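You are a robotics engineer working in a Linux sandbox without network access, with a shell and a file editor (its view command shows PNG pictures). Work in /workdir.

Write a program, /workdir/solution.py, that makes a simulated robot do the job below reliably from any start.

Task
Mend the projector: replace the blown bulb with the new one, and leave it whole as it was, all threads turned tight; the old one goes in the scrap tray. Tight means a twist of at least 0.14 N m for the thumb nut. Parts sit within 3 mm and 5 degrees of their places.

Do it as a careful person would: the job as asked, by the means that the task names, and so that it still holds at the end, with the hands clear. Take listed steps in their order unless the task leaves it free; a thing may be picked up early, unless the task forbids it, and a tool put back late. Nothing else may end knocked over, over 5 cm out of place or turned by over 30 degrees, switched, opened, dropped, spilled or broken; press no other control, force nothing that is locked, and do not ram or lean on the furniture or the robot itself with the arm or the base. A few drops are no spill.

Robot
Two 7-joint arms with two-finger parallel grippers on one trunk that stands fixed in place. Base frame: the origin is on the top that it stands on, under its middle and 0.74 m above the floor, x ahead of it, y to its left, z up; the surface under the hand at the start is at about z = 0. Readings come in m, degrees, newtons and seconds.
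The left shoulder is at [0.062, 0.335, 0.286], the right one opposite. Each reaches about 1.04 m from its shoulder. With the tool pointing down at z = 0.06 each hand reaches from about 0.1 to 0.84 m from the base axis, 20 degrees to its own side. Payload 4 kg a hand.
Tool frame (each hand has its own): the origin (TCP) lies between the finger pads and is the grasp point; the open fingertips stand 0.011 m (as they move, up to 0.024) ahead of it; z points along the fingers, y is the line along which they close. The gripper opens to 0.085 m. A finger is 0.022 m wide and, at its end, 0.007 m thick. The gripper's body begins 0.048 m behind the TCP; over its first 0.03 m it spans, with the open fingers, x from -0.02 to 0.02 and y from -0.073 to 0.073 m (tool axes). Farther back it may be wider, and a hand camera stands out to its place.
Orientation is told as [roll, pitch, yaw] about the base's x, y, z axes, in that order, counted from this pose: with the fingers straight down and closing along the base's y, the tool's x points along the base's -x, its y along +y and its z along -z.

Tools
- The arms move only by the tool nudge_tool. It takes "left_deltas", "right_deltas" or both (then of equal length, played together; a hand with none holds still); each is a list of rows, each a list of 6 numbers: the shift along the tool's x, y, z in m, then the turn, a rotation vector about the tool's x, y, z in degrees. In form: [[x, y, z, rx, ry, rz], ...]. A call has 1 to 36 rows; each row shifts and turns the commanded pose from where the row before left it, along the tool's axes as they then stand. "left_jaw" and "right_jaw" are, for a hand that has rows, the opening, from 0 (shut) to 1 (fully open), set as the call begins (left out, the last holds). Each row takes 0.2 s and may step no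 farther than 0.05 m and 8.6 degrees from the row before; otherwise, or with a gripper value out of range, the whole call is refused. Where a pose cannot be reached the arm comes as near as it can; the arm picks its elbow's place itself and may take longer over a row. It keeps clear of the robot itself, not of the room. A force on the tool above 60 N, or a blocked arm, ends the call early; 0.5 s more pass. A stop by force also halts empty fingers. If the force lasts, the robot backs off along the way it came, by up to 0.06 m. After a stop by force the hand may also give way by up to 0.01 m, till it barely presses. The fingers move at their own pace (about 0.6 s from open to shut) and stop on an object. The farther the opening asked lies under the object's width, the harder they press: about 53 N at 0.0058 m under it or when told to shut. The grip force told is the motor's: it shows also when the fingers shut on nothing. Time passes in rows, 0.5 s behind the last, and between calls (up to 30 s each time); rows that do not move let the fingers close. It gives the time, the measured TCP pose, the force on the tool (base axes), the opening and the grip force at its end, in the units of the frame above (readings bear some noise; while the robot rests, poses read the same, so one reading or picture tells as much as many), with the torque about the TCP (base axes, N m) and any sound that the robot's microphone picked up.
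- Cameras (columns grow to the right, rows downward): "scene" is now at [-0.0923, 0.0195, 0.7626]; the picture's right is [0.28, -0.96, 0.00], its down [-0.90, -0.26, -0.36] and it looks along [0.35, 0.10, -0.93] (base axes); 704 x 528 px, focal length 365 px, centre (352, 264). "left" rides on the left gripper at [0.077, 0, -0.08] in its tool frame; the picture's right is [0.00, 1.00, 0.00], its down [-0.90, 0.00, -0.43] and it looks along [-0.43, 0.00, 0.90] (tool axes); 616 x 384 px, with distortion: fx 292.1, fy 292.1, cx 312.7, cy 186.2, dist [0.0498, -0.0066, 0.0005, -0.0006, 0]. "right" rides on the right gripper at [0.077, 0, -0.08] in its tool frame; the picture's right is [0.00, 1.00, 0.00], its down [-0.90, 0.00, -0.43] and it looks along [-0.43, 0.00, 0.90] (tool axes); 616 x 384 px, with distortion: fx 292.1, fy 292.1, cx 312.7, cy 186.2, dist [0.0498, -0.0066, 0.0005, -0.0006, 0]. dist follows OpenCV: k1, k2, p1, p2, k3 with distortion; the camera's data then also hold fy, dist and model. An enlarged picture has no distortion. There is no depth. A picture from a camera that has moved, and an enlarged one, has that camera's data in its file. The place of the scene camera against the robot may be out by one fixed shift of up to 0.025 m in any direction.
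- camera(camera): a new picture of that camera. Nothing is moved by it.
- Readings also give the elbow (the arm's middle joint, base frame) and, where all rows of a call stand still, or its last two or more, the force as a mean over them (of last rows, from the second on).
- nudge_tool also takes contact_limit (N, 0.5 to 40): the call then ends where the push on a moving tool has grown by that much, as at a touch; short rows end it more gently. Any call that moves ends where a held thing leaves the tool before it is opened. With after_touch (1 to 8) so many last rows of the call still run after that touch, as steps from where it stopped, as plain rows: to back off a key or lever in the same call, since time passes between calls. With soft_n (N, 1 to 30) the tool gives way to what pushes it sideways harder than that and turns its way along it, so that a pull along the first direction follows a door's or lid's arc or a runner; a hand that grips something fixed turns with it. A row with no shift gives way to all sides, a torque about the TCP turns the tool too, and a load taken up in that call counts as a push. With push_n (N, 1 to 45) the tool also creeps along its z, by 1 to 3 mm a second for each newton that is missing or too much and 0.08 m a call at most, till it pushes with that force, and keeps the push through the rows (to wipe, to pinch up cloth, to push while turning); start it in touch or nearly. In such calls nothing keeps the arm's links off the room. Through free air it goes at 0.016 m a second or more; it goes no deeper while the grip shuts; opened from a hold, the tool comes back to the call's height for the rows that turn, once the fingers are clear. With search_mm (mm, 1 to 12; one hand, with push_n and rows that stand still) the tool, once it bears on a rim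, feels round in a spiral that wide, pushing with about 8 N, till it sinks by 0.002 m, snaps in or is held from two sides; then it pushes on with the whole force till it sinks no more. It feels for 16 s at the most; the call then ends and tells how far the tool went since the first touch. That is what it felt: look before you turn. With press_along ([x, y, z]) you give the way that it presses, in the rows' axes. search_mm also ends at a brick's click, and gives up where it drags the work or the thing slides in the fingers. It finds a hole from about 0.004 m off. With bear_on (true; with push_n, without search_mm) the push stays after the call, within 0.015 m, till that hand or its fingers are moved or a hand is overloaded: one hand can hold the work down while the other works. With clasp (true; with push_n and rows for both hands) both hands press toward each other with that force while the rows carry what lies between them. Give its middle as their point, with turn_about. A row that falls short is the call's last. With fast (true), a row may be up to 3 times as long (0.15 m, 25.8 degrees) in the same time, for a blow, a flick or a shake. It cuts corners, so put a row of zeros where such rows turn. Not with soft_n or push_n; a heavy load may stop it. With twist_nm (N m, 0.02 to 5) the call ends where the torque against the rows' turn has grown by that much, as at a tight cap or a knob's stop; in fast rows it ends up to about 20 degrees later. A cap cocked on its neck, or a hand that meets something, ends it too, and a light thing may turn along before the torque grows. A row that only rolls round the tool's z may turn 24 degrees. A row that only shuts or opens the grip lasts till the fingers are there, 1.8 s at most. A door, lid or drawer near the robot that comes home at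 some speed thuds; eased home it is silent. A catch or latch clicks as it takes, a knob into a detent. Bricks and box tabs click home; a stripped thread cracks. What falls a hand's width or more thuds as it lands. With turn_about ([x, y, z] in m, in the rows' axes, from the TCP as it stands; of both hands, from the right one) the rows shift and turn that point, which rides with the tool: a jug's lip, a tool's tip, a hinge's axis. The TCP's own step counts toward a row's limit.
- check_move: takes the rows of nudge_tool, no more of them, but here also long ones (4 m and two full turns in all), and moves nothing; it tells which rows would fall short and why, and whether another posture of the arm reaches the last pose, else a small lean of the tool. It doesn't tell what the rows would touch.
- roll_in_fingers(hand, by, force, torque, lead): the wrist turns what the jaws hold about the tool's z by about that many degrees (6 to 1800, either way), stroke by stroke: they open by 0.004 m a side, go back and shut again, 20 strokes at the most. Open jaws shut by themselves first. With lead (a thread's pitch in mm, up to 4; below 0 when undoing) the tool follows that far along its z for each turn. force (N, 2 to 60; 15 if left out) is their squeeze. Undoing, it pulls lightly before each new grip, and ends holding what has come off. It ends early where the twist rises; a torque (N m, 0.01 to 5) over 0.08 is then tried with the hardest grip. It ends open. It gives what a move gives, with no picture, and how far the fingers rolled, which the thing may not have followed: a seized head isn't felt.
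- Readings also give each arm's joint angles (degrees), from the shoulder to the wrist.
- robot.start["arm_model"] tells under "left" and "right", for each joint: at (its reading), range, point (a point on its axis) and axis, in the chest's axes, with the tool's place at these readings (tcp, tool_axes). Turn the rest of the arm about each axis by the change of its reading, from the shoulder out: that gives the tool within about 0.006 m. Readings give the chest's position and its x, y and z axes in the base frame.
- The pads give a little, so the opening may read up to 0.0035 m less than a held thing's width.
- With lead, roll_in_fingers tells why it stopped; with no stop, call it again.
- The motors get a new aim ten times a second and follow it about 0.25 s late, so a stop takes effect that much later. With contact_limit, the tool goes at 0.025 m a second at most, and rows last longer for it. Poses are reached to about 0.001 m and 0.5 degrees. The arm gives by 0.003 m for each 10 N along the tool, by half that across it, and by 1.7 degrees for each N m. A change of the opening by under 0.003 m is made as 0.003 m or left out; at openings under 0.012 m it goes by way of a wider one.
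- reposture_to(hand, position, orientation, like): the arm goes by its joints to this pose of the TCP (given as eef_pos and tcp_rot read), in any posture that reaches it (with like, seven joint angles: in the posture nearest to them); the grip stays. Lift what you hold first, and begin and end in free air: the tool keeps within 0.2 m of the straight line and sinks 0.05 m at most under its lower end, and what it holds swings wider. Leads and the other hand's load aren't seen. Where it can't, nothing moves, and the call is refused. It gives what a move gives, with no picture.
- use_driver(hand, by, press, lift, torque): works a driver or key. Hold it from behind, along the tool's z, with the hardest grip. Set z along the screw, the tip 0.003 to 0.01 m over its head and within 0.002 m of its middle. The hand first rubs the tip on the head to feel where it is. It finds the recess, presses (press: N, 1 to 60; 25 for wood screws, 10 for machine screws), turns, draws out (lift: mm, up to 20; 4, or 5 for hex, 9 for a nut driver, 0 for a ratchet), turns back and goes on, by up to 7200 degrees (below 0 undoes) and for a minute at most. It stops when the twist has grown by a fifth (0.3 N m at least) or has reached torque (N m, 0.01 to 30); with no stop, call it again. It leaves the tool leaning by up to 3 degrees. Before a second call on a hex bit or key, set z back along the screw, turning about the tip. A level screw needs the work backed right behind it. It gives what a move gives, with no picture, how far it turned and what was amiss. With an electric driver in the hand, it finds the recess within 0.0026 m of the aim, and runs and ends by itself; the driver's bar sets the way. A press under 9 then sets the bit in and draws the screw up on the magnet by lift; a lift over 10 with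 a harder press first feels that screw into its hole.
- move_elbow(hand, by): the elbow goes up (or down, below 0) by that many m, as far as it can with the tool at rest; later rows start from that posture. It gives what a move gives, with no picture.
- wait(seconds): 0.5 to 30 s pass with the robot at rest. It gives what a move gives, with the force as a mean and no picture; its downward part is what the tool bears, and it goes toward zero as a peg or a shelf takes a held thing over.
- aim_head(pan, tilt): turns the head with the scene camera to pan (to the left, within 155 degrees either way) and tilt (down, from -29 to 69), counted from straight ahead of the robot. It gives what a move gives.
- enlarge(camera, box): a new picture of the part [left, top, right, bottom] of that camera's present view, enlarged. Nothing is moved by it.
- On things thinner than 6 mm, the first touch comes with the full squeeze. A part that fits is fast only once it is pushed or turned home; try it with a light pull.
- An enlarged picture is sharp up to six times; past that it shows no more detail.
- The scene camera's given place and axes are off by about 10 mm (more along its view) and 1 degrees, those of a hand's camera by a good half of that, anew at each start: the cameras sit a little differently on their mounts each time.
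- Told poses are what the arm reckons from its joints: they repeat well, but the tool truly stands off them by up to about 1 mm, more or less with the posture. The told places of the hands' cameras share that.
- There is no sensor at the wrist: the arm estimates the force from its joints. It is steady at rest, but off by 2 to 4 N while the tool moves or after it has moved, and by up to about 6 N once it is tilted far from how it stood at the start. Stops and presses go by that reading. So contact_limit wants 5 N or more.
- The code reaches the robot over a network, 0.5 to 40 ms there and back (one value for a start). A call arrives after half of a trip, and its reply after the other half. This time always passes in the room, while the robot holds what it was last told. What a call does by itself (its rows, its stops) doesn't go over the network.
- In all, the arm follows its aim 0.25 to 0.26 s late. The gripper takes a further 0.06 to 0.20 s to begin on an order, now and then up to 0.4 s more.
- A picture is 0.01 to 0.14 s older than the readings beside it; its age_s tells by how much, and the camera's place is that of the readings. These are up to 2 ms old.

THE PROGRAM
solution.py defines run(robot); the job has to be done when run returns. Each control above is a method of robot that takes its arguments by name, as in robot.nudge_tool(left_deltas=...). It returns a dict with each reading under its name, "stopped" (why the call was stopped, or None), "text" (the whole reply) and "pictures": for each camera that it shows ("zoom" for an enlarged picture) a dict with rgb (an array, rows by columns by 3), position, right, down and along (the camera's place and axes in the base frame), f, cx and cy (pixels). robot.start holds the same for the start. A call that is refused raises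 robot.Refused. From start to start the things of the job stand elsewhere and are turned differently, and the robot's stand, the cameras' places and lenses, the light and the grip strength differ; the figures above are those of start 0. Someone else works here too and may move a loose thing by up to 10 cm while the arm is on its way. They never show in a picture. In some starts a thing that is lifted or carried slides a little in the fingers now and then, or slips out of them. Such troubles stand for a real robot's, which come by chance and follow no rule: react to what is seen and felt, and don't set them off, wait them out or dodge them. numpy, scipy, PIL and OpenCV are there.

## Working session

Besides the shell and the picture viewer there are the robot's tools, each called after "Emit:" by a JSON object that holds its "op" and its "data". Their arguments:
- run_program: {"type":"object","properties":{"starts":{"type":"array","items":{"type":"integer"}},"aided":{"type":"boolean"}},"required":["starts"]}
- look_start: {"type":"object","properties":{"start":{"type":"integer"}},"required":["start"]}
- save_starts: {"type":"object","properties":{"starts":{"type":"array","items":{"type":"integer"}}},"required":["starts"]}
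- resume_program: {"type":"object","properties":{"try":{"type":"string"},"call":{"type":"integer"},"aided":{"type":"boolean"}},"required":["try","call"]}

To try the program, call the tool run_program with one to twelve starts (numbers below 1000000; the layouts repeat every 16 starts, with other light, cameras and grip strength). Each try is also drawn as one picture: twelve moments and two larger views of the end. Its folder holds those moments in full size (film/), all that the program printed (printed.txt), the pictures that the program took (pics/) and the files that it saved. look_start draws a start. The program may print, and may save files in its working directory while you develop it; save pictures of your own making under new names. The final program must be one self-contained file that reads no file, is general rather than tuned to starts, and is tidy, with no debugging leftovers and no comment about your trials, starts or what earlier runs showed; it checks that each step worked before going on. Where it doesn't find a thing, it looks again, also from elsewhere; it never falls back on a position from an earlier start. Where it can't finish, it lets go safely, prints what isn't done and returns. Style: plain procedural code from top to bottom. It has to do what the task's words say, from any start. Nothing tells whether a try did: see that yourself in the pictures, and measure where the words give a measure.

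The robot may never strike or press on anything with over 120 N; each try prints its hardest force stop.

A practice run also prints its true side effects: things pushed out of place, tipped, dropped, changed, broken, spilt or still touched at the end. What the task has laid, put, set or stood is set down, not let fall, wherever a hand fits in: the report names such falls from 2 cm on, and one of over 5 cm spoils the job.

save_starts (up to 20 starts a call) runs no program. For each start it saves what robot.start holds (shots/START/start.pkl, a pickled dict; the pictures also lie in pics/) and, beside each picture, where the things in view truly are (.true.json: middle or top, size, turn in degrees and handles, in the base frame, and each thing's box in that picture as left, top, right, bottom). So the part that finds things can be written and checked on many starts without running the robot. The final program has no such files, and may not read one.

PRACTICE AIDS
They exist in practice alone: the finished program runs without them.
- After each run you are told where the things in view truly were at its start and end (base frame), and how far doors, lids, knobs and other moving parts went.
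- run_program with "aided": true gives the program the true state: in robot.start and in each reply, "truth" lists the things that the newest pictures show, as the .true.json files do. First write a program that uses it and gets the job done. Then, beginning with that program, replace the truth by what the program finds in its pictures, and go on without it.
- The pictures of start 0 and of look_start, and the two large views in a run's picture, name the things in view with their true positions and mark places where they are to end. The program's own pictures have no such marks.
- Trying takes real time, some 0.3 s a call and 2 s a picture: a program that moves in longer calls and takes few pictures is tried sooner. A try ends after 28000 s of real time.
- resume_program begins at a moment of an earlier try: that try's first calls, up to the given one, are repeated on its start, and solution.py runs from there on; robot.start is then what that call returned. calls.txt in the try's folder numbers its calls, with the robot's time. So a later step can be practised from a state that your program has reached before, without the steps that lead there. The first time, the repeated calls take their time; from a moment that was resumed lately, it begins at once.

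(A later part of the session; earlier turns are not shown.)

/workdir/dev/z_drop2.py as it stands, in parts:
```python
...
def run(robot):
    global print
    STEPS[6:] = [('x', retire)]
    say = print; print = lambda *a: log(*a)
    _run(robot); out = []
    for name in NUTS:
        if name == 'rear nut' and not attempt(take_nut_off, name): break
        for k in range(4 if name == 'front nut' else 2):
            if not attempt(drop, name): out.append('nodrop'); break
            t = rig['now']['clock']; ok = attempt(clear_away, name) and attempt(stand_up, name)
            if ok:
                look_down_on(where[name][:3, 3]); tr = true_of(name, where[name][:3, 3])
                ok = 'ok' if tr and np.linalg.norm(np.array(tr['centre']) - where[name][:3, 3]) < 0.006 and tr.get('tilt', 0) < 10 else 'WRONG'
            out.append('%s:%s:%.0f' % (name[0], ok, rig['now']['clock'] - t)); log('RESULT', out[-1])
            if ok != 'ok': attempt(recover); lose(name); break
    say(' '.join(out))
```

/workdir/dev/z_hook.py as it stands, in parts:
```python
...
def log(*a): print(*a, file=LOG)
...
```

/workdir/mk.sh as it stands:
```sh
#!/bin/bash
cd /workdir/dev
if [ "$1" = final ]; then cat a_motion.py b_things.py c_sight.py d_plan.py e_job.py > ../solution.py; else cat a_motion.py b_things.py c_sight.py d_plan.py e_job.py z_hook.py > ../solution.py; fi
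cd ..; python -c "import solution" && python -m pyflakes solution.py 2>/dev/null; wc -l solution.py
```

Emit:
{"op": "run_program", "data": {"starts": [192,193,195,198,199,200,202,204], "aided": true}}

```text
start 192: the program crashed; ended at 0 s after 0 calls; force stops 0; side effects: none; picture: runs/037_start192/film.png
truly, at the start (base frame, m): lamp hood middle [0.15, -0.035, 0.113], turned -90.0 degrees; new bulb middle [0.045, -0.24, 0.013], turned 155.0 degrees; thumb nut middle [0.13, 0.01, 0.155], turned -90.0 degrees; thumb nut middle [0.17, -0.08, 0.155], turned -90.0 degrees; proj scrap top [0.249, 0.281, 0.004], turned -81.0 degrees; leaflet middle [0.405, -0.067, 0.133], turned -97.0 degrees; slide projector middle [0.15, 0.014, 0.08], turned -90.0 degrees; bulb holder middle [0.14, -0.245, 0.009], turned -90.0 degrees
truly, at the end (base frame, m): lamp hood middle [0.15, -0.035, 0.113], turned -90.0 degrees; new bulb middle [0.045, -0.24, 0.013], turned 155.0 degrees; thumb nut middle [0.13, 0.01, 0.155], turned -90.0 degrees; thumb nut middle [0.17, -0.08, 0.155], turned -90.0 degrees; proj scrap top [0.249, 0.281, 0.004], turned -81.0 degrees; leaflet middle [0.405, -0.067, 0.133], turned -97.0 degrees; slide projector middle [0.15, 0.014, 0.08], turned -90.0 degrees; bulb holder middle [0.14, -0.245, 0.009], turned -90.0 degrees
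Traceback (most recent call last):
  File "solution.py", line 2073, in run
    _run(robot); out = []
    ~~~~^^^^^^^
  File "solution.py", line 1966, in run
    if not attempt(action, *arguments):
           ~~~~~~~^^^^^^^^^^^^^^^^^^^^
  File "solution.py", line 2040, in attempt
    log('=== STEP', action.__name__, *a)
    ~~~^^^^^^^^^^^^^^^^^^^^^^^^^^^^^^^^^
  File "solution.py", line 1978, in log
    def log(*a): print(*a, file=LOG)
                 ~~~~~^^^^^^^^^^^^^^
TypeError: run.<locals>.<lambda>() got an unexpected keyword argument 'file'

start 193: the program crashed; ended at 0 s after 0 calls; force stops 0; side effects: none; picture: runs/037_start193/film.png
truly, at the start (base frame, m): lamp hood middle [0.15, 0.135, 0.113], turned 90.0 degrees; new bulb middle [0.283, 0.121, 0.013], turned -54.0 degrees; thumb nut middle [0.17, 0.09, 0.155], turned 90.0 degrees; thumb nut middle [0.13, 0.18, 0.155], turned 90.0 degrees; proj scrap top [0.161, -0.178, 0.004], turned 95.0 degrees; slide projector middle [0.15, 0.086, 0.08], turned 90.0 degrees
truly, at the end (base frame, m): lamp hood middle [0.15, 0.135, 0.113], turned 90.0 degrees; new bulb middle [0.283, 0.121, 0.013], turned -54.0 degrees; thumb nut middle [0.17, 0.09, 0.155], turned 90.0 degrees; thumb nut middle [0.13, 0.18, 0.155], turned 90.0 degrees; proj scrap top [0.161, -0.178, 0.004], turned 95.0 degrees; slide projector middle [0.15, 0.086, 0.08], turned 90.0 degrees
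Traceback (most recent call last):
  File "solution.py", line 2073, in run
    _run(robot); out = []
    ~~~~^^^^^^^
  File "solution.py", line 1966, in run
    if not attempt(action, *arguments):
           ~~~~~~~^^^^^^^^^^^^^^^^^^^^
  File "solution.py", line 2040, in attempt
    log('=== STEP', action.__name__, *a)
    ~~~^^^^^^^^^^^^^^^^^^^^^^^^^^^^^^^^^
  File "solution.py", line 1978, in log
    def log(*a): print(*a, file=LOG)
                 ~~~~~^^^^^^^^^^^^^^
TypeError: run.<locals>.<lambda>() got an unexpected keyword argument 'file'

start 195: the program crashed; ended at 0 s after 0 calls; force stops 0; side effects: none; picture: runs/037_start195/film.png
truly, at the start (base frame, m): lamp hood middle [0.15, -0.035, 0.113], turned -90.0 degrees; new bulb middle [0.234, -0.215, 0.013], turned -104.0 degrees; thumb nut middle [0.13, 0.01, 0.155], turned -90.0 degrees; thumb nut middle [0.17, -0.08, 0.155], turned -90.0 degrees; proj scrap top [0.276, 0.303, 0.004], turned -79.0 degrees; leaflet middle [0.431, -0.133, 0.133], turned -103.0 degrees; slide projector middle [0.15, 0.014, 0.08], turned -90.0 degrees
truly, at the end (base frame, m): lamp hood middle [0.15, -0.035, 0.113], turned -90.0 degrees; new bulb middle [0.234, -0.215, 0.013], turned -104.0 degrees; thumb nut middle [0.13, 0.01, 0.155], turned -90.0 degrees; thumb nut middle [0.17, -0.08, 0.155], turned -90.0 degrees; proj scrap top [0.276, 0.303, 0.004], turned -79.0 degrees; leaflet middle [0.431, -0.133, 0.133], turned -103.0 degrees; slide projector middle [0.15, 0.014, 0.08], turned -90.0 degrees
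Traceback (most recent call last):
  File "solution.py", line 2073, in run
    _run(robot); out = []
    ~~~~^^^^^^^
  File "solution.py", line 1966, in run
    if not attempt(action, *arguments):
           ~~~~~~~^^^^^^^^^^^^^^^^^^^^
  File "solution.py", line 2040, in attempt
    log('=== STEP', action.__name__, *a)
    ~~~^^^^^^^^^^^^^^^^^^^^^^^^^^^^^^^^^
  File "solution.py", line 1978, in log
    def log(*a): print(*a, file=LOG)
                 ~~~~~^^^^^^^^^^^^^^
TypeError: run.<locals>.<lambda>() got an unexpected keyword argument 'file'

start 198: the program crashed; ended at 0 s after 0 calls; force stops 0; side effects: none; picture: runs/037_start198/film.png
truly, at the start (base frame, m): lamp hood middle [0.15, -0.035, 0.113], turned -90.0 degrees; new bulb middle [0.273, -0.112, 0.013], turned 177.0 degrees; thumb nut middle [0.13, 0.01, 0.155], turned -90.0 degrees; thumb nut middle [0.17, -0.08, 0.155], turned -90.0 degrees; proj scrap top [0.307, 0.287, 0.004], turned -82.0 degrees; leaflet middle [0.475, -0.151, 0.133], turned -79.0 degrees; scrap tray middle [0.307, 0.287, 0.014], turned -82.0 degrees; slide projector middle [0.15, 0.014, 0.08], turned -90.0 degrees; bulb holder middle [0.14, -0.245, 0.009], turned -90.0 degrees
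truly, at the end (base frame, m): lamp hood middle [0.15, -0.035, 0.113], turned -90.0 degrees; new bulb middle [0.273, -0.112, 0.013], turned 177.0 degrees; thumb nut middle [0.13, 0.01, 0.155], turned -90.0 degrees; thumb nut middle [0.17, -0.08, 0.155], turned -90.0 degrees; proj scrap top [0.307, 0.287, 0.004], turned -82.0 degrees; leaflet middle [0.475, -0.151, 0.133], turned -79.0 degrees; scrap tray middle [0.307, 0.287, 0.014], turned -82.0 degrees; slide projector middle [0.15, 0.014, 0.08], turned -90.0 degrees; bulb holder middle [0.14, -0.245, 0.009], turned -90.0 degrees
Traceback (most recent call last):
  File "solution.py", line 2073, in run
    _run(robot); out = []
    ~~~~^^^^^^^
  File "solution.py", line 1966, in run
    if not attempt(action, *arguments):
           ~~~~~~~^^^^^^^^^^^^^^^^^^^^
  File "solution.py", line 2040, in attempt
    log('=== STEP', action.__name__, *a)
    ~~~^^^^^^^^^^^^^^^^^^^^^^^^^^^^^^^^^
  File "solution.py", line 1978, in log
    def log(*a): print(*a, file=LOG)
                 ~~~~~^^^^^^^^^^^^^^
TypeError: run.<locals>.<lambda>() got an unexpected keyword argument 'file'

start 199: the program crashed; ended at 0 s after 0 calls; force stops 0; side effects: none; picture: runs/037_start199/film.png
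truly, at the start (base frame, m): lamp hood middle [0.2, -0.015, 0.113], turned 90.0 degrees; new bulb middle [0.109, 0.146, 0.013], turned 90.0 degrees; thumb nut middle [0.22, -0.06, 0.155], turned 90.0 degrees; thumb nut middle [0.18, 0.03, 0.155], turned 90.0 degrees; proj scrap top [0.272, -0.321, 0.004], turned 96.0 degrees; slide projector middle [0.2, -0.064, 0.08], turned 90.0 degrees; scrap tray middle [0.272, -0.321, 0.014], turned 96.0 degrees; bulb holder middle [0.21, 0.195, 0.009], turned 90.0 degrees
truly, at the end (base frame, m): lamp hood middle [0.2, -0.015, 0.113], turned 90.0 degrees; new bulb middle [0.109, 0.146, 0.013], turned 90.0 degrees; thumb nut middle [0.22, -0.06, 0.155], turned 90.0 degrees; thumb nut middle [0.18, 0.03, 0.155], turned 90.0 degrees; proj scrap top [0.272, -0.321, 0.004], turned 96.0 degrees; slide projector middle [0.2, -0.064, 0.08], turned 90.0 degrees; scrap tray middle [0.272, -0.321, 0.014], turned 96.0 degrees; bulb holder middle [0.21, 0.195, 0.009], turned 90.0 degrees
Traceback (most recent call last):
  File "solution.py", line 2073, in run
    _run(robot); out = []
    ~~~~^^^^^^^
  File "solution.py", line 1966, in run
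    if not attempt(action, *arguments):
           ~~~~~~~^^^^^^^^^^^^^^^^^^^^
  File "solution.py", line 2040, in attempt
    log('=== STEP', action.__name__, *a)
    ~~~^^^^^^^^^^^^^^^^^^^^^^^^^^^^^^^^^
  File "solution.py", line 1978, in log
    def log(*a): print(*a, file=LOG)
                 ~~~~~^^^^^^^^^^^^^^
TypeError: run.<locals>.<lambda>() got an unexpected keyword argument 'file'

start 200: the program crashed; ended at 0 s after 0 calls; force stops 0; side effects: none; picture: runs/037_start200/film.png
truly, at the start (base frame, m): lamp hood middle [0.2, 0.185, 0.113], turned 90.0 degrees; new bulb middle [0.319, 0.08, 0.013], turned -147.0 degrees; thumb nut middle [0.22, 0.14, 0.155], turned 90.0 degrees; thumb nut middle [0.18, 0.23, 0.155], turned 90.0 degrees; proj scrap top [0.23, -0.156, 0.004], turned 116.0 degrees; slide projector middle [0.2, 0.136, 0.08], turned 90.0 degrees; scrap tray middle [0.23, -0.156, 0.014], turned 116.0 degrees; bulb holder middle [0.21, 0.395, 0.009], turned 90.0 degrees
truly, at the end (base frame, m): lamp hood middle [0.2, 0.185, 0.113], turned 90.0 degrees; new bulb middle [0.319, 0.08, 0.013], turned -147.0 degrees; thumb nut middle [0.22, 0.14, 0.155], turned 90.0 degrees; thumb nut middle [0.18, 0.23, 0.155], turned 90.0 degrees; proj scrap top [0.23, -0.156, 0.004], turned 116.0 degrees; slide projector middle [0.2, 0.136, 0.08], turned 90.0 degrees; scrap tray middle [0.23, -0.156, 0.014], turned 116.0 degrees; bulb holder middle [0.21, 0.395, 0.009], turned 90.0 degrees
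Traceback (most recent call last):
  File "solution.py", line 2073, in run
    _run(robot); out = []
    ~~~~^^^^^^^
  File "solution.py", line 1966, in run
    if not attempt(action, *arguments):
           ~~~~~~~^^^^^^^^^^^^^^^^^^^^
  File "solution.py", line 2040, in attempt
    log('=== STEP', action.__name__, *a)
    ~~~^^^^^^^^^^^^^^^^^^^^^^^^^^^^^^^^^
  File "solution.py", line 1978, in log
    def log(*a): print(*a, file=LOG)
                 ~~~~~^^^^^^^^^^^^^^
TypeError: run.<locals>.<lambda>() got an unexpected keyword argument 'file'

start 202: the program crashed; ended at 0 s after 0 calls; force stops 0; side effects: none; picture: runs/037_start202/film.png
truly, at the start (base frame, m): lamp hood middle [0.2, 0.135, 0.113], turned 90.0 degrees; new bulb middle [0.071, 0.206, 0.013], turned -44.0 degrees; thumb nut middle [0.22, 0.09, 0.155], turned 90.0 degrees; thumb nut middle [0.18, 0.18, 0.155], turned 90.0 degrees; proj scrap top [0.125, -0.179, 0.004], turned 117.0 degrees; slide projector middle [0.2, 0.086, 0.08], turned 90.0 degrees
truly, at the end (base frame, m): lamp hood middle [0.2, 0.135, 0.113], turned 90.0 degrees; new bulb middle [0.071, 0.206, 0.013], turned -44.0 degrees; thumb nut middle [0.22, 0.09, 0.155], turned 90.0 degrees; thumb nut middle [0.18, 0.18, 0.155], turned 90.0 degrees; proj scrap top [0.125, -0.179, 0.004], turned 117.0 degrees; slide projector middle [0.2, 0.086, 0.08], turned 90.0 degrees
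Traceback (most recent call last):
  File "solution.py", line 2073, in run
    _run(robot); out = []
    ~~~~^^^^^^^
  File "solution.py", line 1966, in run
    if not attempt(action, *arguments):
           ~~~~~~~^^^^^^^^^^^^^^^^^^^^
  File "solution.py", line 2040, in attempt
    log('=== STEP', action.__name__, *a)
    ~~~^^^^^^^^^^^^^^^^^^^^^^^^^^^^^^^^^
  File "solution.py", line 1978, in log
    def log(*a): print(*a, file=LOG)
                 ~~~~~^^^^^^^^^^^^^^
TypeError: run.<locals>.<lambda>() got an unexpected keyword argument 'file'

start 204: the program crashed; ended at 0 s after 0 calls; force stops 0; side effects: none; picture: runs/037_start204/film.png
truly, at the start (base frame, m): lamp hood middle [0.15, -0.035, 0.113], turned -90.0 degrees; new bulb middle [0.126, -0.183, 0.013], turned 13.0 degrees; thumb nut middle [0.13, 0.01, 0.155], turned -90.0 degrees; thumb nut middle [0.17, -0.08, 0.155], turned -90.0 degrees; proj scrap top [0.202, 0.254, 0.004], turned -93.0 degrees; leaflet middle [0.47, 0.09, 0.133], turned -86.0 degrees; slide projector middle [0.15, 0.014, 0.08], turned -90.0 degrees
truly, at the end (base frame, m): lamp hood middle [0.15, -0.035, 0.113], turned -90.0 degrees; new bulb middle [0.126, -0.183, 0.013], turned 13.0 degrees; thumb nut middle [0.13, 0.01, 0.155], turned -90.0 degrees; thumb nut middle [0.17, -0.08, 0.155], turned -90.0 degrees; proj scrap top [0.202, 0.254, 0.004], turned -93.0 degrees; leaflet middle [0.47, 0.09, 0.133], turned -86.0 degrees; slide projector middle [0.15, 0.014, 0.08], turned -90.0 degrees
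Traceback (most recent call last):
  File "solution.py", line 2073, in run
    _run(robot); out = []
    ~~~~^^^^^^^
  File "solution.py", line 1966, in run
    if not attempt(action, *arguments):
           ~~~~~~~^^^^^^^^^^^^^^^^^^^^
  File "solution.py", line 2040, in attempt
    log('=== STEP', action.__name__, *a)
    ~~~^^^^^^^^^^^^^^^^^^^^^^^^^^^^^^^^^
  File "solution.py", line 1978, in log
    def log(*a): print(*a, file=LOG)
                 ~~~~~^^^^^^^^^^^^^^
TypeError: run.<locals>.<lambda>() got an unexpected keyword argument 'file'
```

```bash
cd /workdir && sed -i 's/say = print; print = lambda \*a: log(\*a)/say = print; print = lambda *a, file=None: say(*a, file=LOG)/' dev/z_drop2.py && ./mk.sh && cat dev/z_drop2.py >> solution.py && python -c "import solution"; rm -rf runs/037_*
```

```text
2047 solution.py
```

Emit:
{"op": "run_program", "data": {"starts": [192,193,195,198,199,200,202,204], "aided": true}}

```text
start 192: the program ran to its end; ended at 2976 s after 1240 calls; force stops 0; side effects: none; picture: runs/038_start192/film.png
truly, at the start (base frame, m): lamp hood middle [0.15, -0.035, 0.113], turned -90.0 degrees; new bulb middle [0.045, -0.24, 0.013], turned 155.0 degrees; thumb nut middle [0.13, 0.01, 0.155], turned -90.0 degrees; thumb nut middle [0.17, -0.08, 0.155], turned -90.0 degrees; proj scrap top [0.249, 0.281, 0.004], turned -81.0 degrees; leaflet middle [0.405, -0.067, 0.133], turned -97.0 degrees; slide projector middle [0.15, 0.014, 0.08], turned -90.0 degrees; bulb holder middle [0.14, -0.245, 0.009], turned -90.0 degrees
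truly, at the end (base frame, m): lamp hood middle [0.15, -0.035, 0.113], turned -90.0 degrees; new bulb middle [0.421, -0.41, 0.03], turned -109.0 degrees; thumb nut middle [0.239, -0.261, 0.008], turned 5.0 degrees; thumb nut middle [0.176, 0.049, 0.089], turned 86.0 degrees; proj scrap top [0.249, 0.281, 0.004], turned -81.0 degrees; bulb holder middle [0.14, -0.245, 0.009], turned -90.0 degrees; leaflet middle [0.405, -0.067, 0.133], turned -97.0 degrees; slide projector middle [0.15, 0.014, 0.08], turned -90.0 degrees
f:ok:125 f:ok:459 f:ok:195 f:ok:332 r:False:1020

start 193: the program ran to its end; ended at 3504 s after 1737 calls; force stops 0; side effects: proj nut on the floor; picture: runs/038_start193/film.png
truly, at the start (base frame, m): lamp hood middle [0.15, 0.135, 0.113], turned 90.0 degrees; new bulb middle [0.283, 0.121, 0.013], turned -54.0 degrees; thumb nut middle [0.17, 0.09, 0.155], turned 90.0 degrees; thumb nut middle [0.13, 0.18, 0.155], turned 90.0 degrees; proj scrap top [0.161, -0.178, 0.004], turned 95.0 degrees; slide projector middle [0.15, 0.086, 0.08], turned 90.0 degrees
truly, at the end (base frame, m): lamp hood middle [0.15, 0.135, 0.113], turned 90.0 degrees; new bulb middle [0.299, 0.313, 0.03], turned 111.0 degrees; thumb nut middle [0.3, -0.079, 0.008], turned -75.0 degrees; proj scrap top [0.161, -0.178, 0.004], turned 95.0 degrees; scrap tray middle [0.161, -0.178, 0.014], turned 95.0 degrees; slide projector middle [0.15, 0.086, 0.08], turned 90.0 degrees
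f:ok:94 f:ok:378 f:ok:278 f:False:1214 r:ok:291 r:ok:295

start 195: the program ran to its end; ended at 2534 s after 1146 calls; force stops 0; side effects: none; picture: runs/038_start195/film.png
truly, at the start (base frame, m): lamp hood middle [0.15, -0.035, 0.113], turned -90.0 degrees; new bulb middle [0.234, -0.215, 0.013], turned -104.0 degrees; thumb nut middle [0.13, 0.01, 0.155], turned -90.0 degrees; thumb nut middle [0.17, -0.08, 0.155], turned -90.0 degrees; proj scrap top [0.276, 0.303, 0.004], turned -79.0 degrees; leaflet middle [0.431, -0.133, 0.133], turned -103.0 degrees; slide projector middle [0.15, 0.014, 0.08], turned -90.0 degrees
truly, at the end (base frame, m): lamp hood middle [0.15, -0.036, 0.113], turned -90.0 degrees; new bulb middle [0.45, 0.186, 0.03], turned 91.0 degrees; thumb nut middle [0.126, 0.032, 0.088], turned 157.0 degrees; thumb nut middle [0.258, -0.06, 0.008], turned 90.0 degrees; proj scrap top [0.276, 0.303, 0.004], turned -79.0 degrees; slide projector middle [0.15, 0.014, 0.08], turned -90.0 degrees; leaflet middle [0.431, -0.133, 0.133], turned -103.0 degrees; bulb holder middle [0.14, -0.245, 0.009], turned -90.0 degrees; scrap tray middle [0.276, 0.303, 0.014], turned -79.0 degrees
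f:ok:84 f:ok:76 f:False:783 r:False:808

start 198: the program ran to its end; ended at 2515 s after 1044 calls; force stops 0; side effects: none; picture: runs/038_start198/film.png
truly, at the start (base frame, m): lamp hood middle [0.15, -0.035, 0.113], turned -90.0 degrees; new bulb middle [0.273, -0.112, 0.013], turned 177.0 degrees; thumb nut middle [0.13, 0.01, 0.155], turned -90.0 degrees; thumb nut middle [0.17, -0.08, 0.155], turned -90.0 degrees; proj scrap top [0.307, 0.287, 0.004], turned -82.0 degrees; leaflet middle [0.475, -0.151, 0.133], turned -79.0 degrees; scrap tray middle [0.307, 0.287, 0.014], turned -82.0 degrees; slide projector middle [0.15, 0.014, 0.08], turned -90.0 degrees; bulb holder middle [0.14, -0.245, 0.009], turned -90.0 degrees
truly, at the end (base frame, m): lamp hood middle [0.15, -0.035, 0.113], turned -90.0 degrees; new bulb middle [0.33, -0.5, 0.03], turned -78.0 degrees; thumb nut middle [0.3, 0.131, 0.008], turned 172.0 degrees; thumb nut middle [0.3, -0.231, 0.008], turned 112.0 degrees; proj scrap top [0.307, 0.287, 0.004], turned -82.0 degrees; leaflet middle [0.475, -0.151, 0.133], turned -79.0 degrees; bulb holder middle [0.14, -0.245, 0.009], turned -90.0 degrees; slide projector middle [0.15, 0.014, 0.08], turned -90.0 degrees
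f:ok:285 f:ok:127 f:ok:122 f:ok:106 r:ok:736 r:ok:294

start 199: the program ran to its end; ended at 2896 s after 1506 calls; force stops 0; side effects: proj nut on the floor; picture: runs/038_start199/film.png
truly, at the start (base frame, m): lamp hood middle [0.2, -0.015, 0.113], turned 90.0 degrees; new bulb middle [0.109, 0.146, 0.013], turned 90.0 degrees; thumb nut middle [0.22, -0.06, 0.155], turned 90.0 degrees; thumb nut middle [0.18, 0.03, 0.155], turned 90.0 degrees; proj scrap top [0.272, -0.321, 0.004], turned 96.0 degrees; slide projector middle [0.2, -0.064, 0.08], turned 90.0 degrees; scrap tray middle [0.272, -0.321, 0.014], turned 96.0 degrees; bulb holder middle [0.21, 0.195, 0.009], turned 90.0 degrees
truly, at the end (base frame, m): lamp hood middle [0.2, -0.015, 0.113], turned 90.0 degrees; new bulb middle [0.33, 0.16, 0.03], turned -51.0 degrees; thumb nut middle [0.361, -0.05, 0.008], turned 73.0 degrees; proj scrap top [0.272, -0.321, 0.004], turned 96.0 degrees; bulb holder middle [0.21, 0.195, 0.009], turned 90.0 degrees; slide projector middle [0.2, -0.064, 0.08], turned 90.0 degrees
f:ok:76 f:ok:370 f:ok:87 f:ok:249 r:ok:190 r:False:1295

start 200: the program ran to its end; ended at 2966 s after 1711 calls; force stops 0; side effects: proj nut on the floor; picture: runs/038_start200/film.png
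truly, at the start (base frame, m): lamp hood middle [0.2, 0.185, 0.113], turned 90.0 degrees; new bulb middle [0.319, 0.08, 0.013], turned -147.0 degrees; thumb nut middle [0.22, 0.14, 0.155], turned 90.0 degrees; thumb nut middle [0.18, 0.23, 0.155], turned 90.0 degrees; proj scrap top [0.23, -0.156, 0.004], turned 116.0 degrees; slide projector middle [0.2, 0.136, 0.08], turned 90.0 degrees; scrap tray middle [0.23, -0.156, 0.014], turned 116.0 degrees; bulb holder middle [0.21, 0.395, 0.009], turned 90.0 degrees
truly, at the end (base frame, m): lamp hood middle [0.2, 0.185, 0.113], turned 90.0 degrees; new bulb middle [0.331, -0.05, 0.03], turned 47.0 degrees; thumb nut middle [-0.007, 0.225, 0.008], turned -123.0 degrees; proj scrap top [0.23, -0.156, 0.004], turned 116.0 degrees; slide projector middle [0.2, 0.136, 0.08], turned 90.0 degrees; leaflet middle [-0.13, 0.281, 0.133], turned 98.0 degrees; bulb holder middle [0.21, 0.395, 0.009], turned 90.0 degrees; scrap tray middle [0.23, -0.156, 0.014], turned 116.0 degrees
f:ok:85 f:ok:176 f:ok:93 f:False:1087 r:False:892

start 202: the program ran to its end; ended at 2000 s after 843 calls; force stops 0; side effects: none; picture: runs/038_start202/film.png
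truly, at the start (base frame, m): lamp hood middle [0.2, 0.135, 0.113], turned 90.0 degrees; new bulb middle [0.071, 0.206, 0.013], turned -44.0 degrees; thumb nut middle [0.22, 0.09, 0.155], turned 90.0 degrees; thumb nut middle [0.18, 0.18, 0.155], turned 90.0 degrees; proj scrap top [0.125, -0.179, 0.004], turned 117.0 degrees; slide projector middle [0.2, 0.086, 0.08], turned 90.0 degrees
truly, at the end (base frame, m): lamp hood middle [0.198, 0.143, 0.113], turned 95.0 degrees; new bulb middle [0.36, 0.34, 0.03], turned -49.0 degrees; thumb nut middle [0.36, 0.01, 0.008], turned -88.0 degrees; thumb nut middle [0.36, 0.19, 0.008], turned -33.0 degrees; proj scrap top [0.125, -0.179, 0.004], turned 117.0 degrees; slide projector middle [0.202, 0.094, 0.08], turned 95.0 degrees; bulb holder middle [0.21, 0.345, 0.009], turned 90.0 degrees
f:ok:83 f:ok:96 f:ok:100 f:ok:280 r:ok:539 r:ok:194

start 204: the program ran to its end; ended at 1787 s after 867 calls; force stops 0; side effects: none; picture: runs/038_start204/film.png
truly, at the start (base frame, m): lamp hood middle [0.15, -0.035, 0.113], turned -90.0 degrees; new bulb middle [0.126, -0.183, 0.013], turned 13.0 degrees; thumb nut middle [0.13, 0.01, 0.155], turned -90.0 degrees; thumb nut middle [0.17, -0.08, 0.155], turned -90.0 degrees; proj scrap top [0.202, 0.254, 0.004], turned -93.0 degrees; leaflet middle [0.47, 0.09, 0.133], turned -86.0 degrees; slide projector middle [0.15, 0.014, 0.08], turned -90.0 degrees
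truly, at the end (base frame, m): 
f:ok:110 f:False:831 r:WRONG:223
```

```bash
cd /workdir && python - <<'E'
import glob,re,collections
for r in sorted(glob.glob('/workdir/runs/038_*')):
    L=open(r+'/log.txt').read().split('\n'); cur=None
    print(r[-3:])
    for l in L:
        if l.startswith('DROP'): cur={'d':l[5:],'t':collections.Counter(),'ex':[],'push':0}
        elif cur is None: continue
        elif l.startswith('LANDED'): cur['l']=l[7:]
        elif l.startswith('!!! TROUBLE'): cur['t'][re.sub(r'(front|rear) ','',l[12:])[:26]]+=1
        elif 'push_clear>feel_down' in l: cur['push']+=1
        elif 'EXAMINED' in l: cur['ex'].append(l.split('nut')[1].strip())
        elif l.startswith('RESULT'):
            if 'ok' not in l or int(l.split(':')[-1])>330: print('  ',l[7:],'| first seen',cur['ex'][:1],'| pushes',cur['push'],dict(cur['t']))
            cur=None
E
```

```text
192
   f:ok:459 | first seen ['[0.124 0.032 0.086] z-1.00'] | pushes 0 {'it found no way there; not': 1}
   f:ok:332 | first seen ['[ 0.127 -0.007  0.159] z+0.00'] | pushes 0 {}
   r:False:1020 | first seen ['[0.179 0.046 0.089] z+0.00'] | pushes 0 {'the fingers closed to 15.1': 1, 'what looked like the nut i': 9, 'the right hand has no clea': 1, "the nut can't be found": 1}
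193
   f:ok:378 | first seen ['[-0.077  0.17   0.011] z+0.00'] | pushes 0 {'the right hand stopped: st': 1}
   f:False:1214 | first seen [] | pushes 0 {'what looked like the nut i': 11, "the nut can't be found": 1}
195
   f:False:783 | first seen ['[0.125 0.027 0.089] z+0.71'] | pushes 0 {'no hand has room to move t': 1, "the nut isn't where it was": 1, 'what looked like the nut i': 10}
   r:False:808 | first seen ['[ 0.258 -0.06   0.008] z+1.00'] | pushes 0 {'no hand has room to move t': 4, 'the fingers closed to 12.4': 1, 'what looked like the nut i': 7}
198
   r:ok:736 | first seen ['[ 0.163 -0.101  0.089] z+0.00'] | pushes 0 {'the fingers closed to 0.0 ': 1, 'the left hand stopped: sto': 1}
199
   f:ok:370 | first seen ['[ 0.29  -0.04   0.011] z+0.00'] | pushes 0 {'the left hand stopped: sto': 2, "the nut isn't where it was": 1}
   r:False:1295 | first seen [] | pushes 0 {'what looked like the nut i': 11, "the nut can't be found": 1}
200
   f:False:1087 | first seen [] | pushes 0 {'what looked like the nut i': 11, "the nut can't be found": 1}
   r:False:892 | first seen ['[-0.008  0.225  0.008] z+1.00'] | pushes 0 {'no hand has room to move t': 4, 'what looked like the nut i': 7, "the nut can't be found": 1}
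202
   r:ok:539 | first seen ['[0.183 0.227 0.089] z+0.00'] | pushes 0 {"the nut isn't where it was": 2, "the nut doesn't stay in it": 1}
204
   f:False:831 | first seen ['[ 0.051 -0.061  0.008] z-1.00'] | pushes 0 {'no hand has room to move t': 2, 'what looked like the nut i': 10}
   r:WRONG:223 | first seen ['[ 0.088 -0.226  0.008] z-1.00'] | pushes 0 {}
```

```bash
cd /workdir && cat mk.sh && wc -l dev/a_motion.py dev/b_things.py dev/c_sight.py dev/d_plan.py dev/e_job.py && md5sum /tmp/final_v3.py && diff -r dev_bak7 dev -x '*.pyc' -x '__pycache__' -x 't*.py' -x 'z_*' | head -150
```

```text
#!/bin/bash
cd /workdir/dev
if [ "$1" = final ]; then cat a_motion.py b_things.py c_sight.py d_plan.py e_job.py > ../solution.py; else cat a_motion.py b_things.py c_sight.py d_plan.py e_job.py z_hook.py > ../solution.py; fi
cd ..; python -c "import solution" && python -m pyflakes solution.py 2>/dev/null; wc -l solution.py
  264 dev/a_motion.py
  137 dev/b_things.py
  362 dev/c_sight.py
  480 dev/d_plan.py
  729 dev/e_job.py
 1972 total
9887e0069423d52605b1e1a17cd50886  /tmp/final_v3.py
diff -r -x '*.pyc' -x __pycache__ -x 't*.py' -x 'z_*' dev_bak7/d_plan.py dev/d_plan.py
298a299
>             yield from low_grips(name, pose, range(0, 360, 5), (4, -4, 8, -8), slides=slides)
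diff -r -x '*.pyc' -x __pycache__ -x 't*.py' -x 'z_*' dev_bak7/e_job.py dev/e_job.py
188c188
<     pose = attitude_seen(views, name, point) if views else where[name]
---
>     pose = attitude_seen(views, name, point) if views else None
221a222,227
> def screened(hand, name):
>     """Whether a known thing hides some of a nut or a bulb from a hand's camera."""
>     others, points = surroundings(hand, name), where[name][:3, 3] + box((-0.008, 0.008), (-0.008, 0.008), (0.005,))
>     return SHAPES[name]["round"] and any(hidden(others, measured(hand), point) for point in points)
> 
> 
223c229,230
<     """Take a thing's place afresh from a near picture. Returns how it has moved."""
---
>     """Take a thing's place afresh from a near picture. Returns how it has moved.
>     If it can't be made out because something stands in front of it, its place holds."""
234a242,243
>         if screened(view["camera"], name):
>             return np.eye(4)
```

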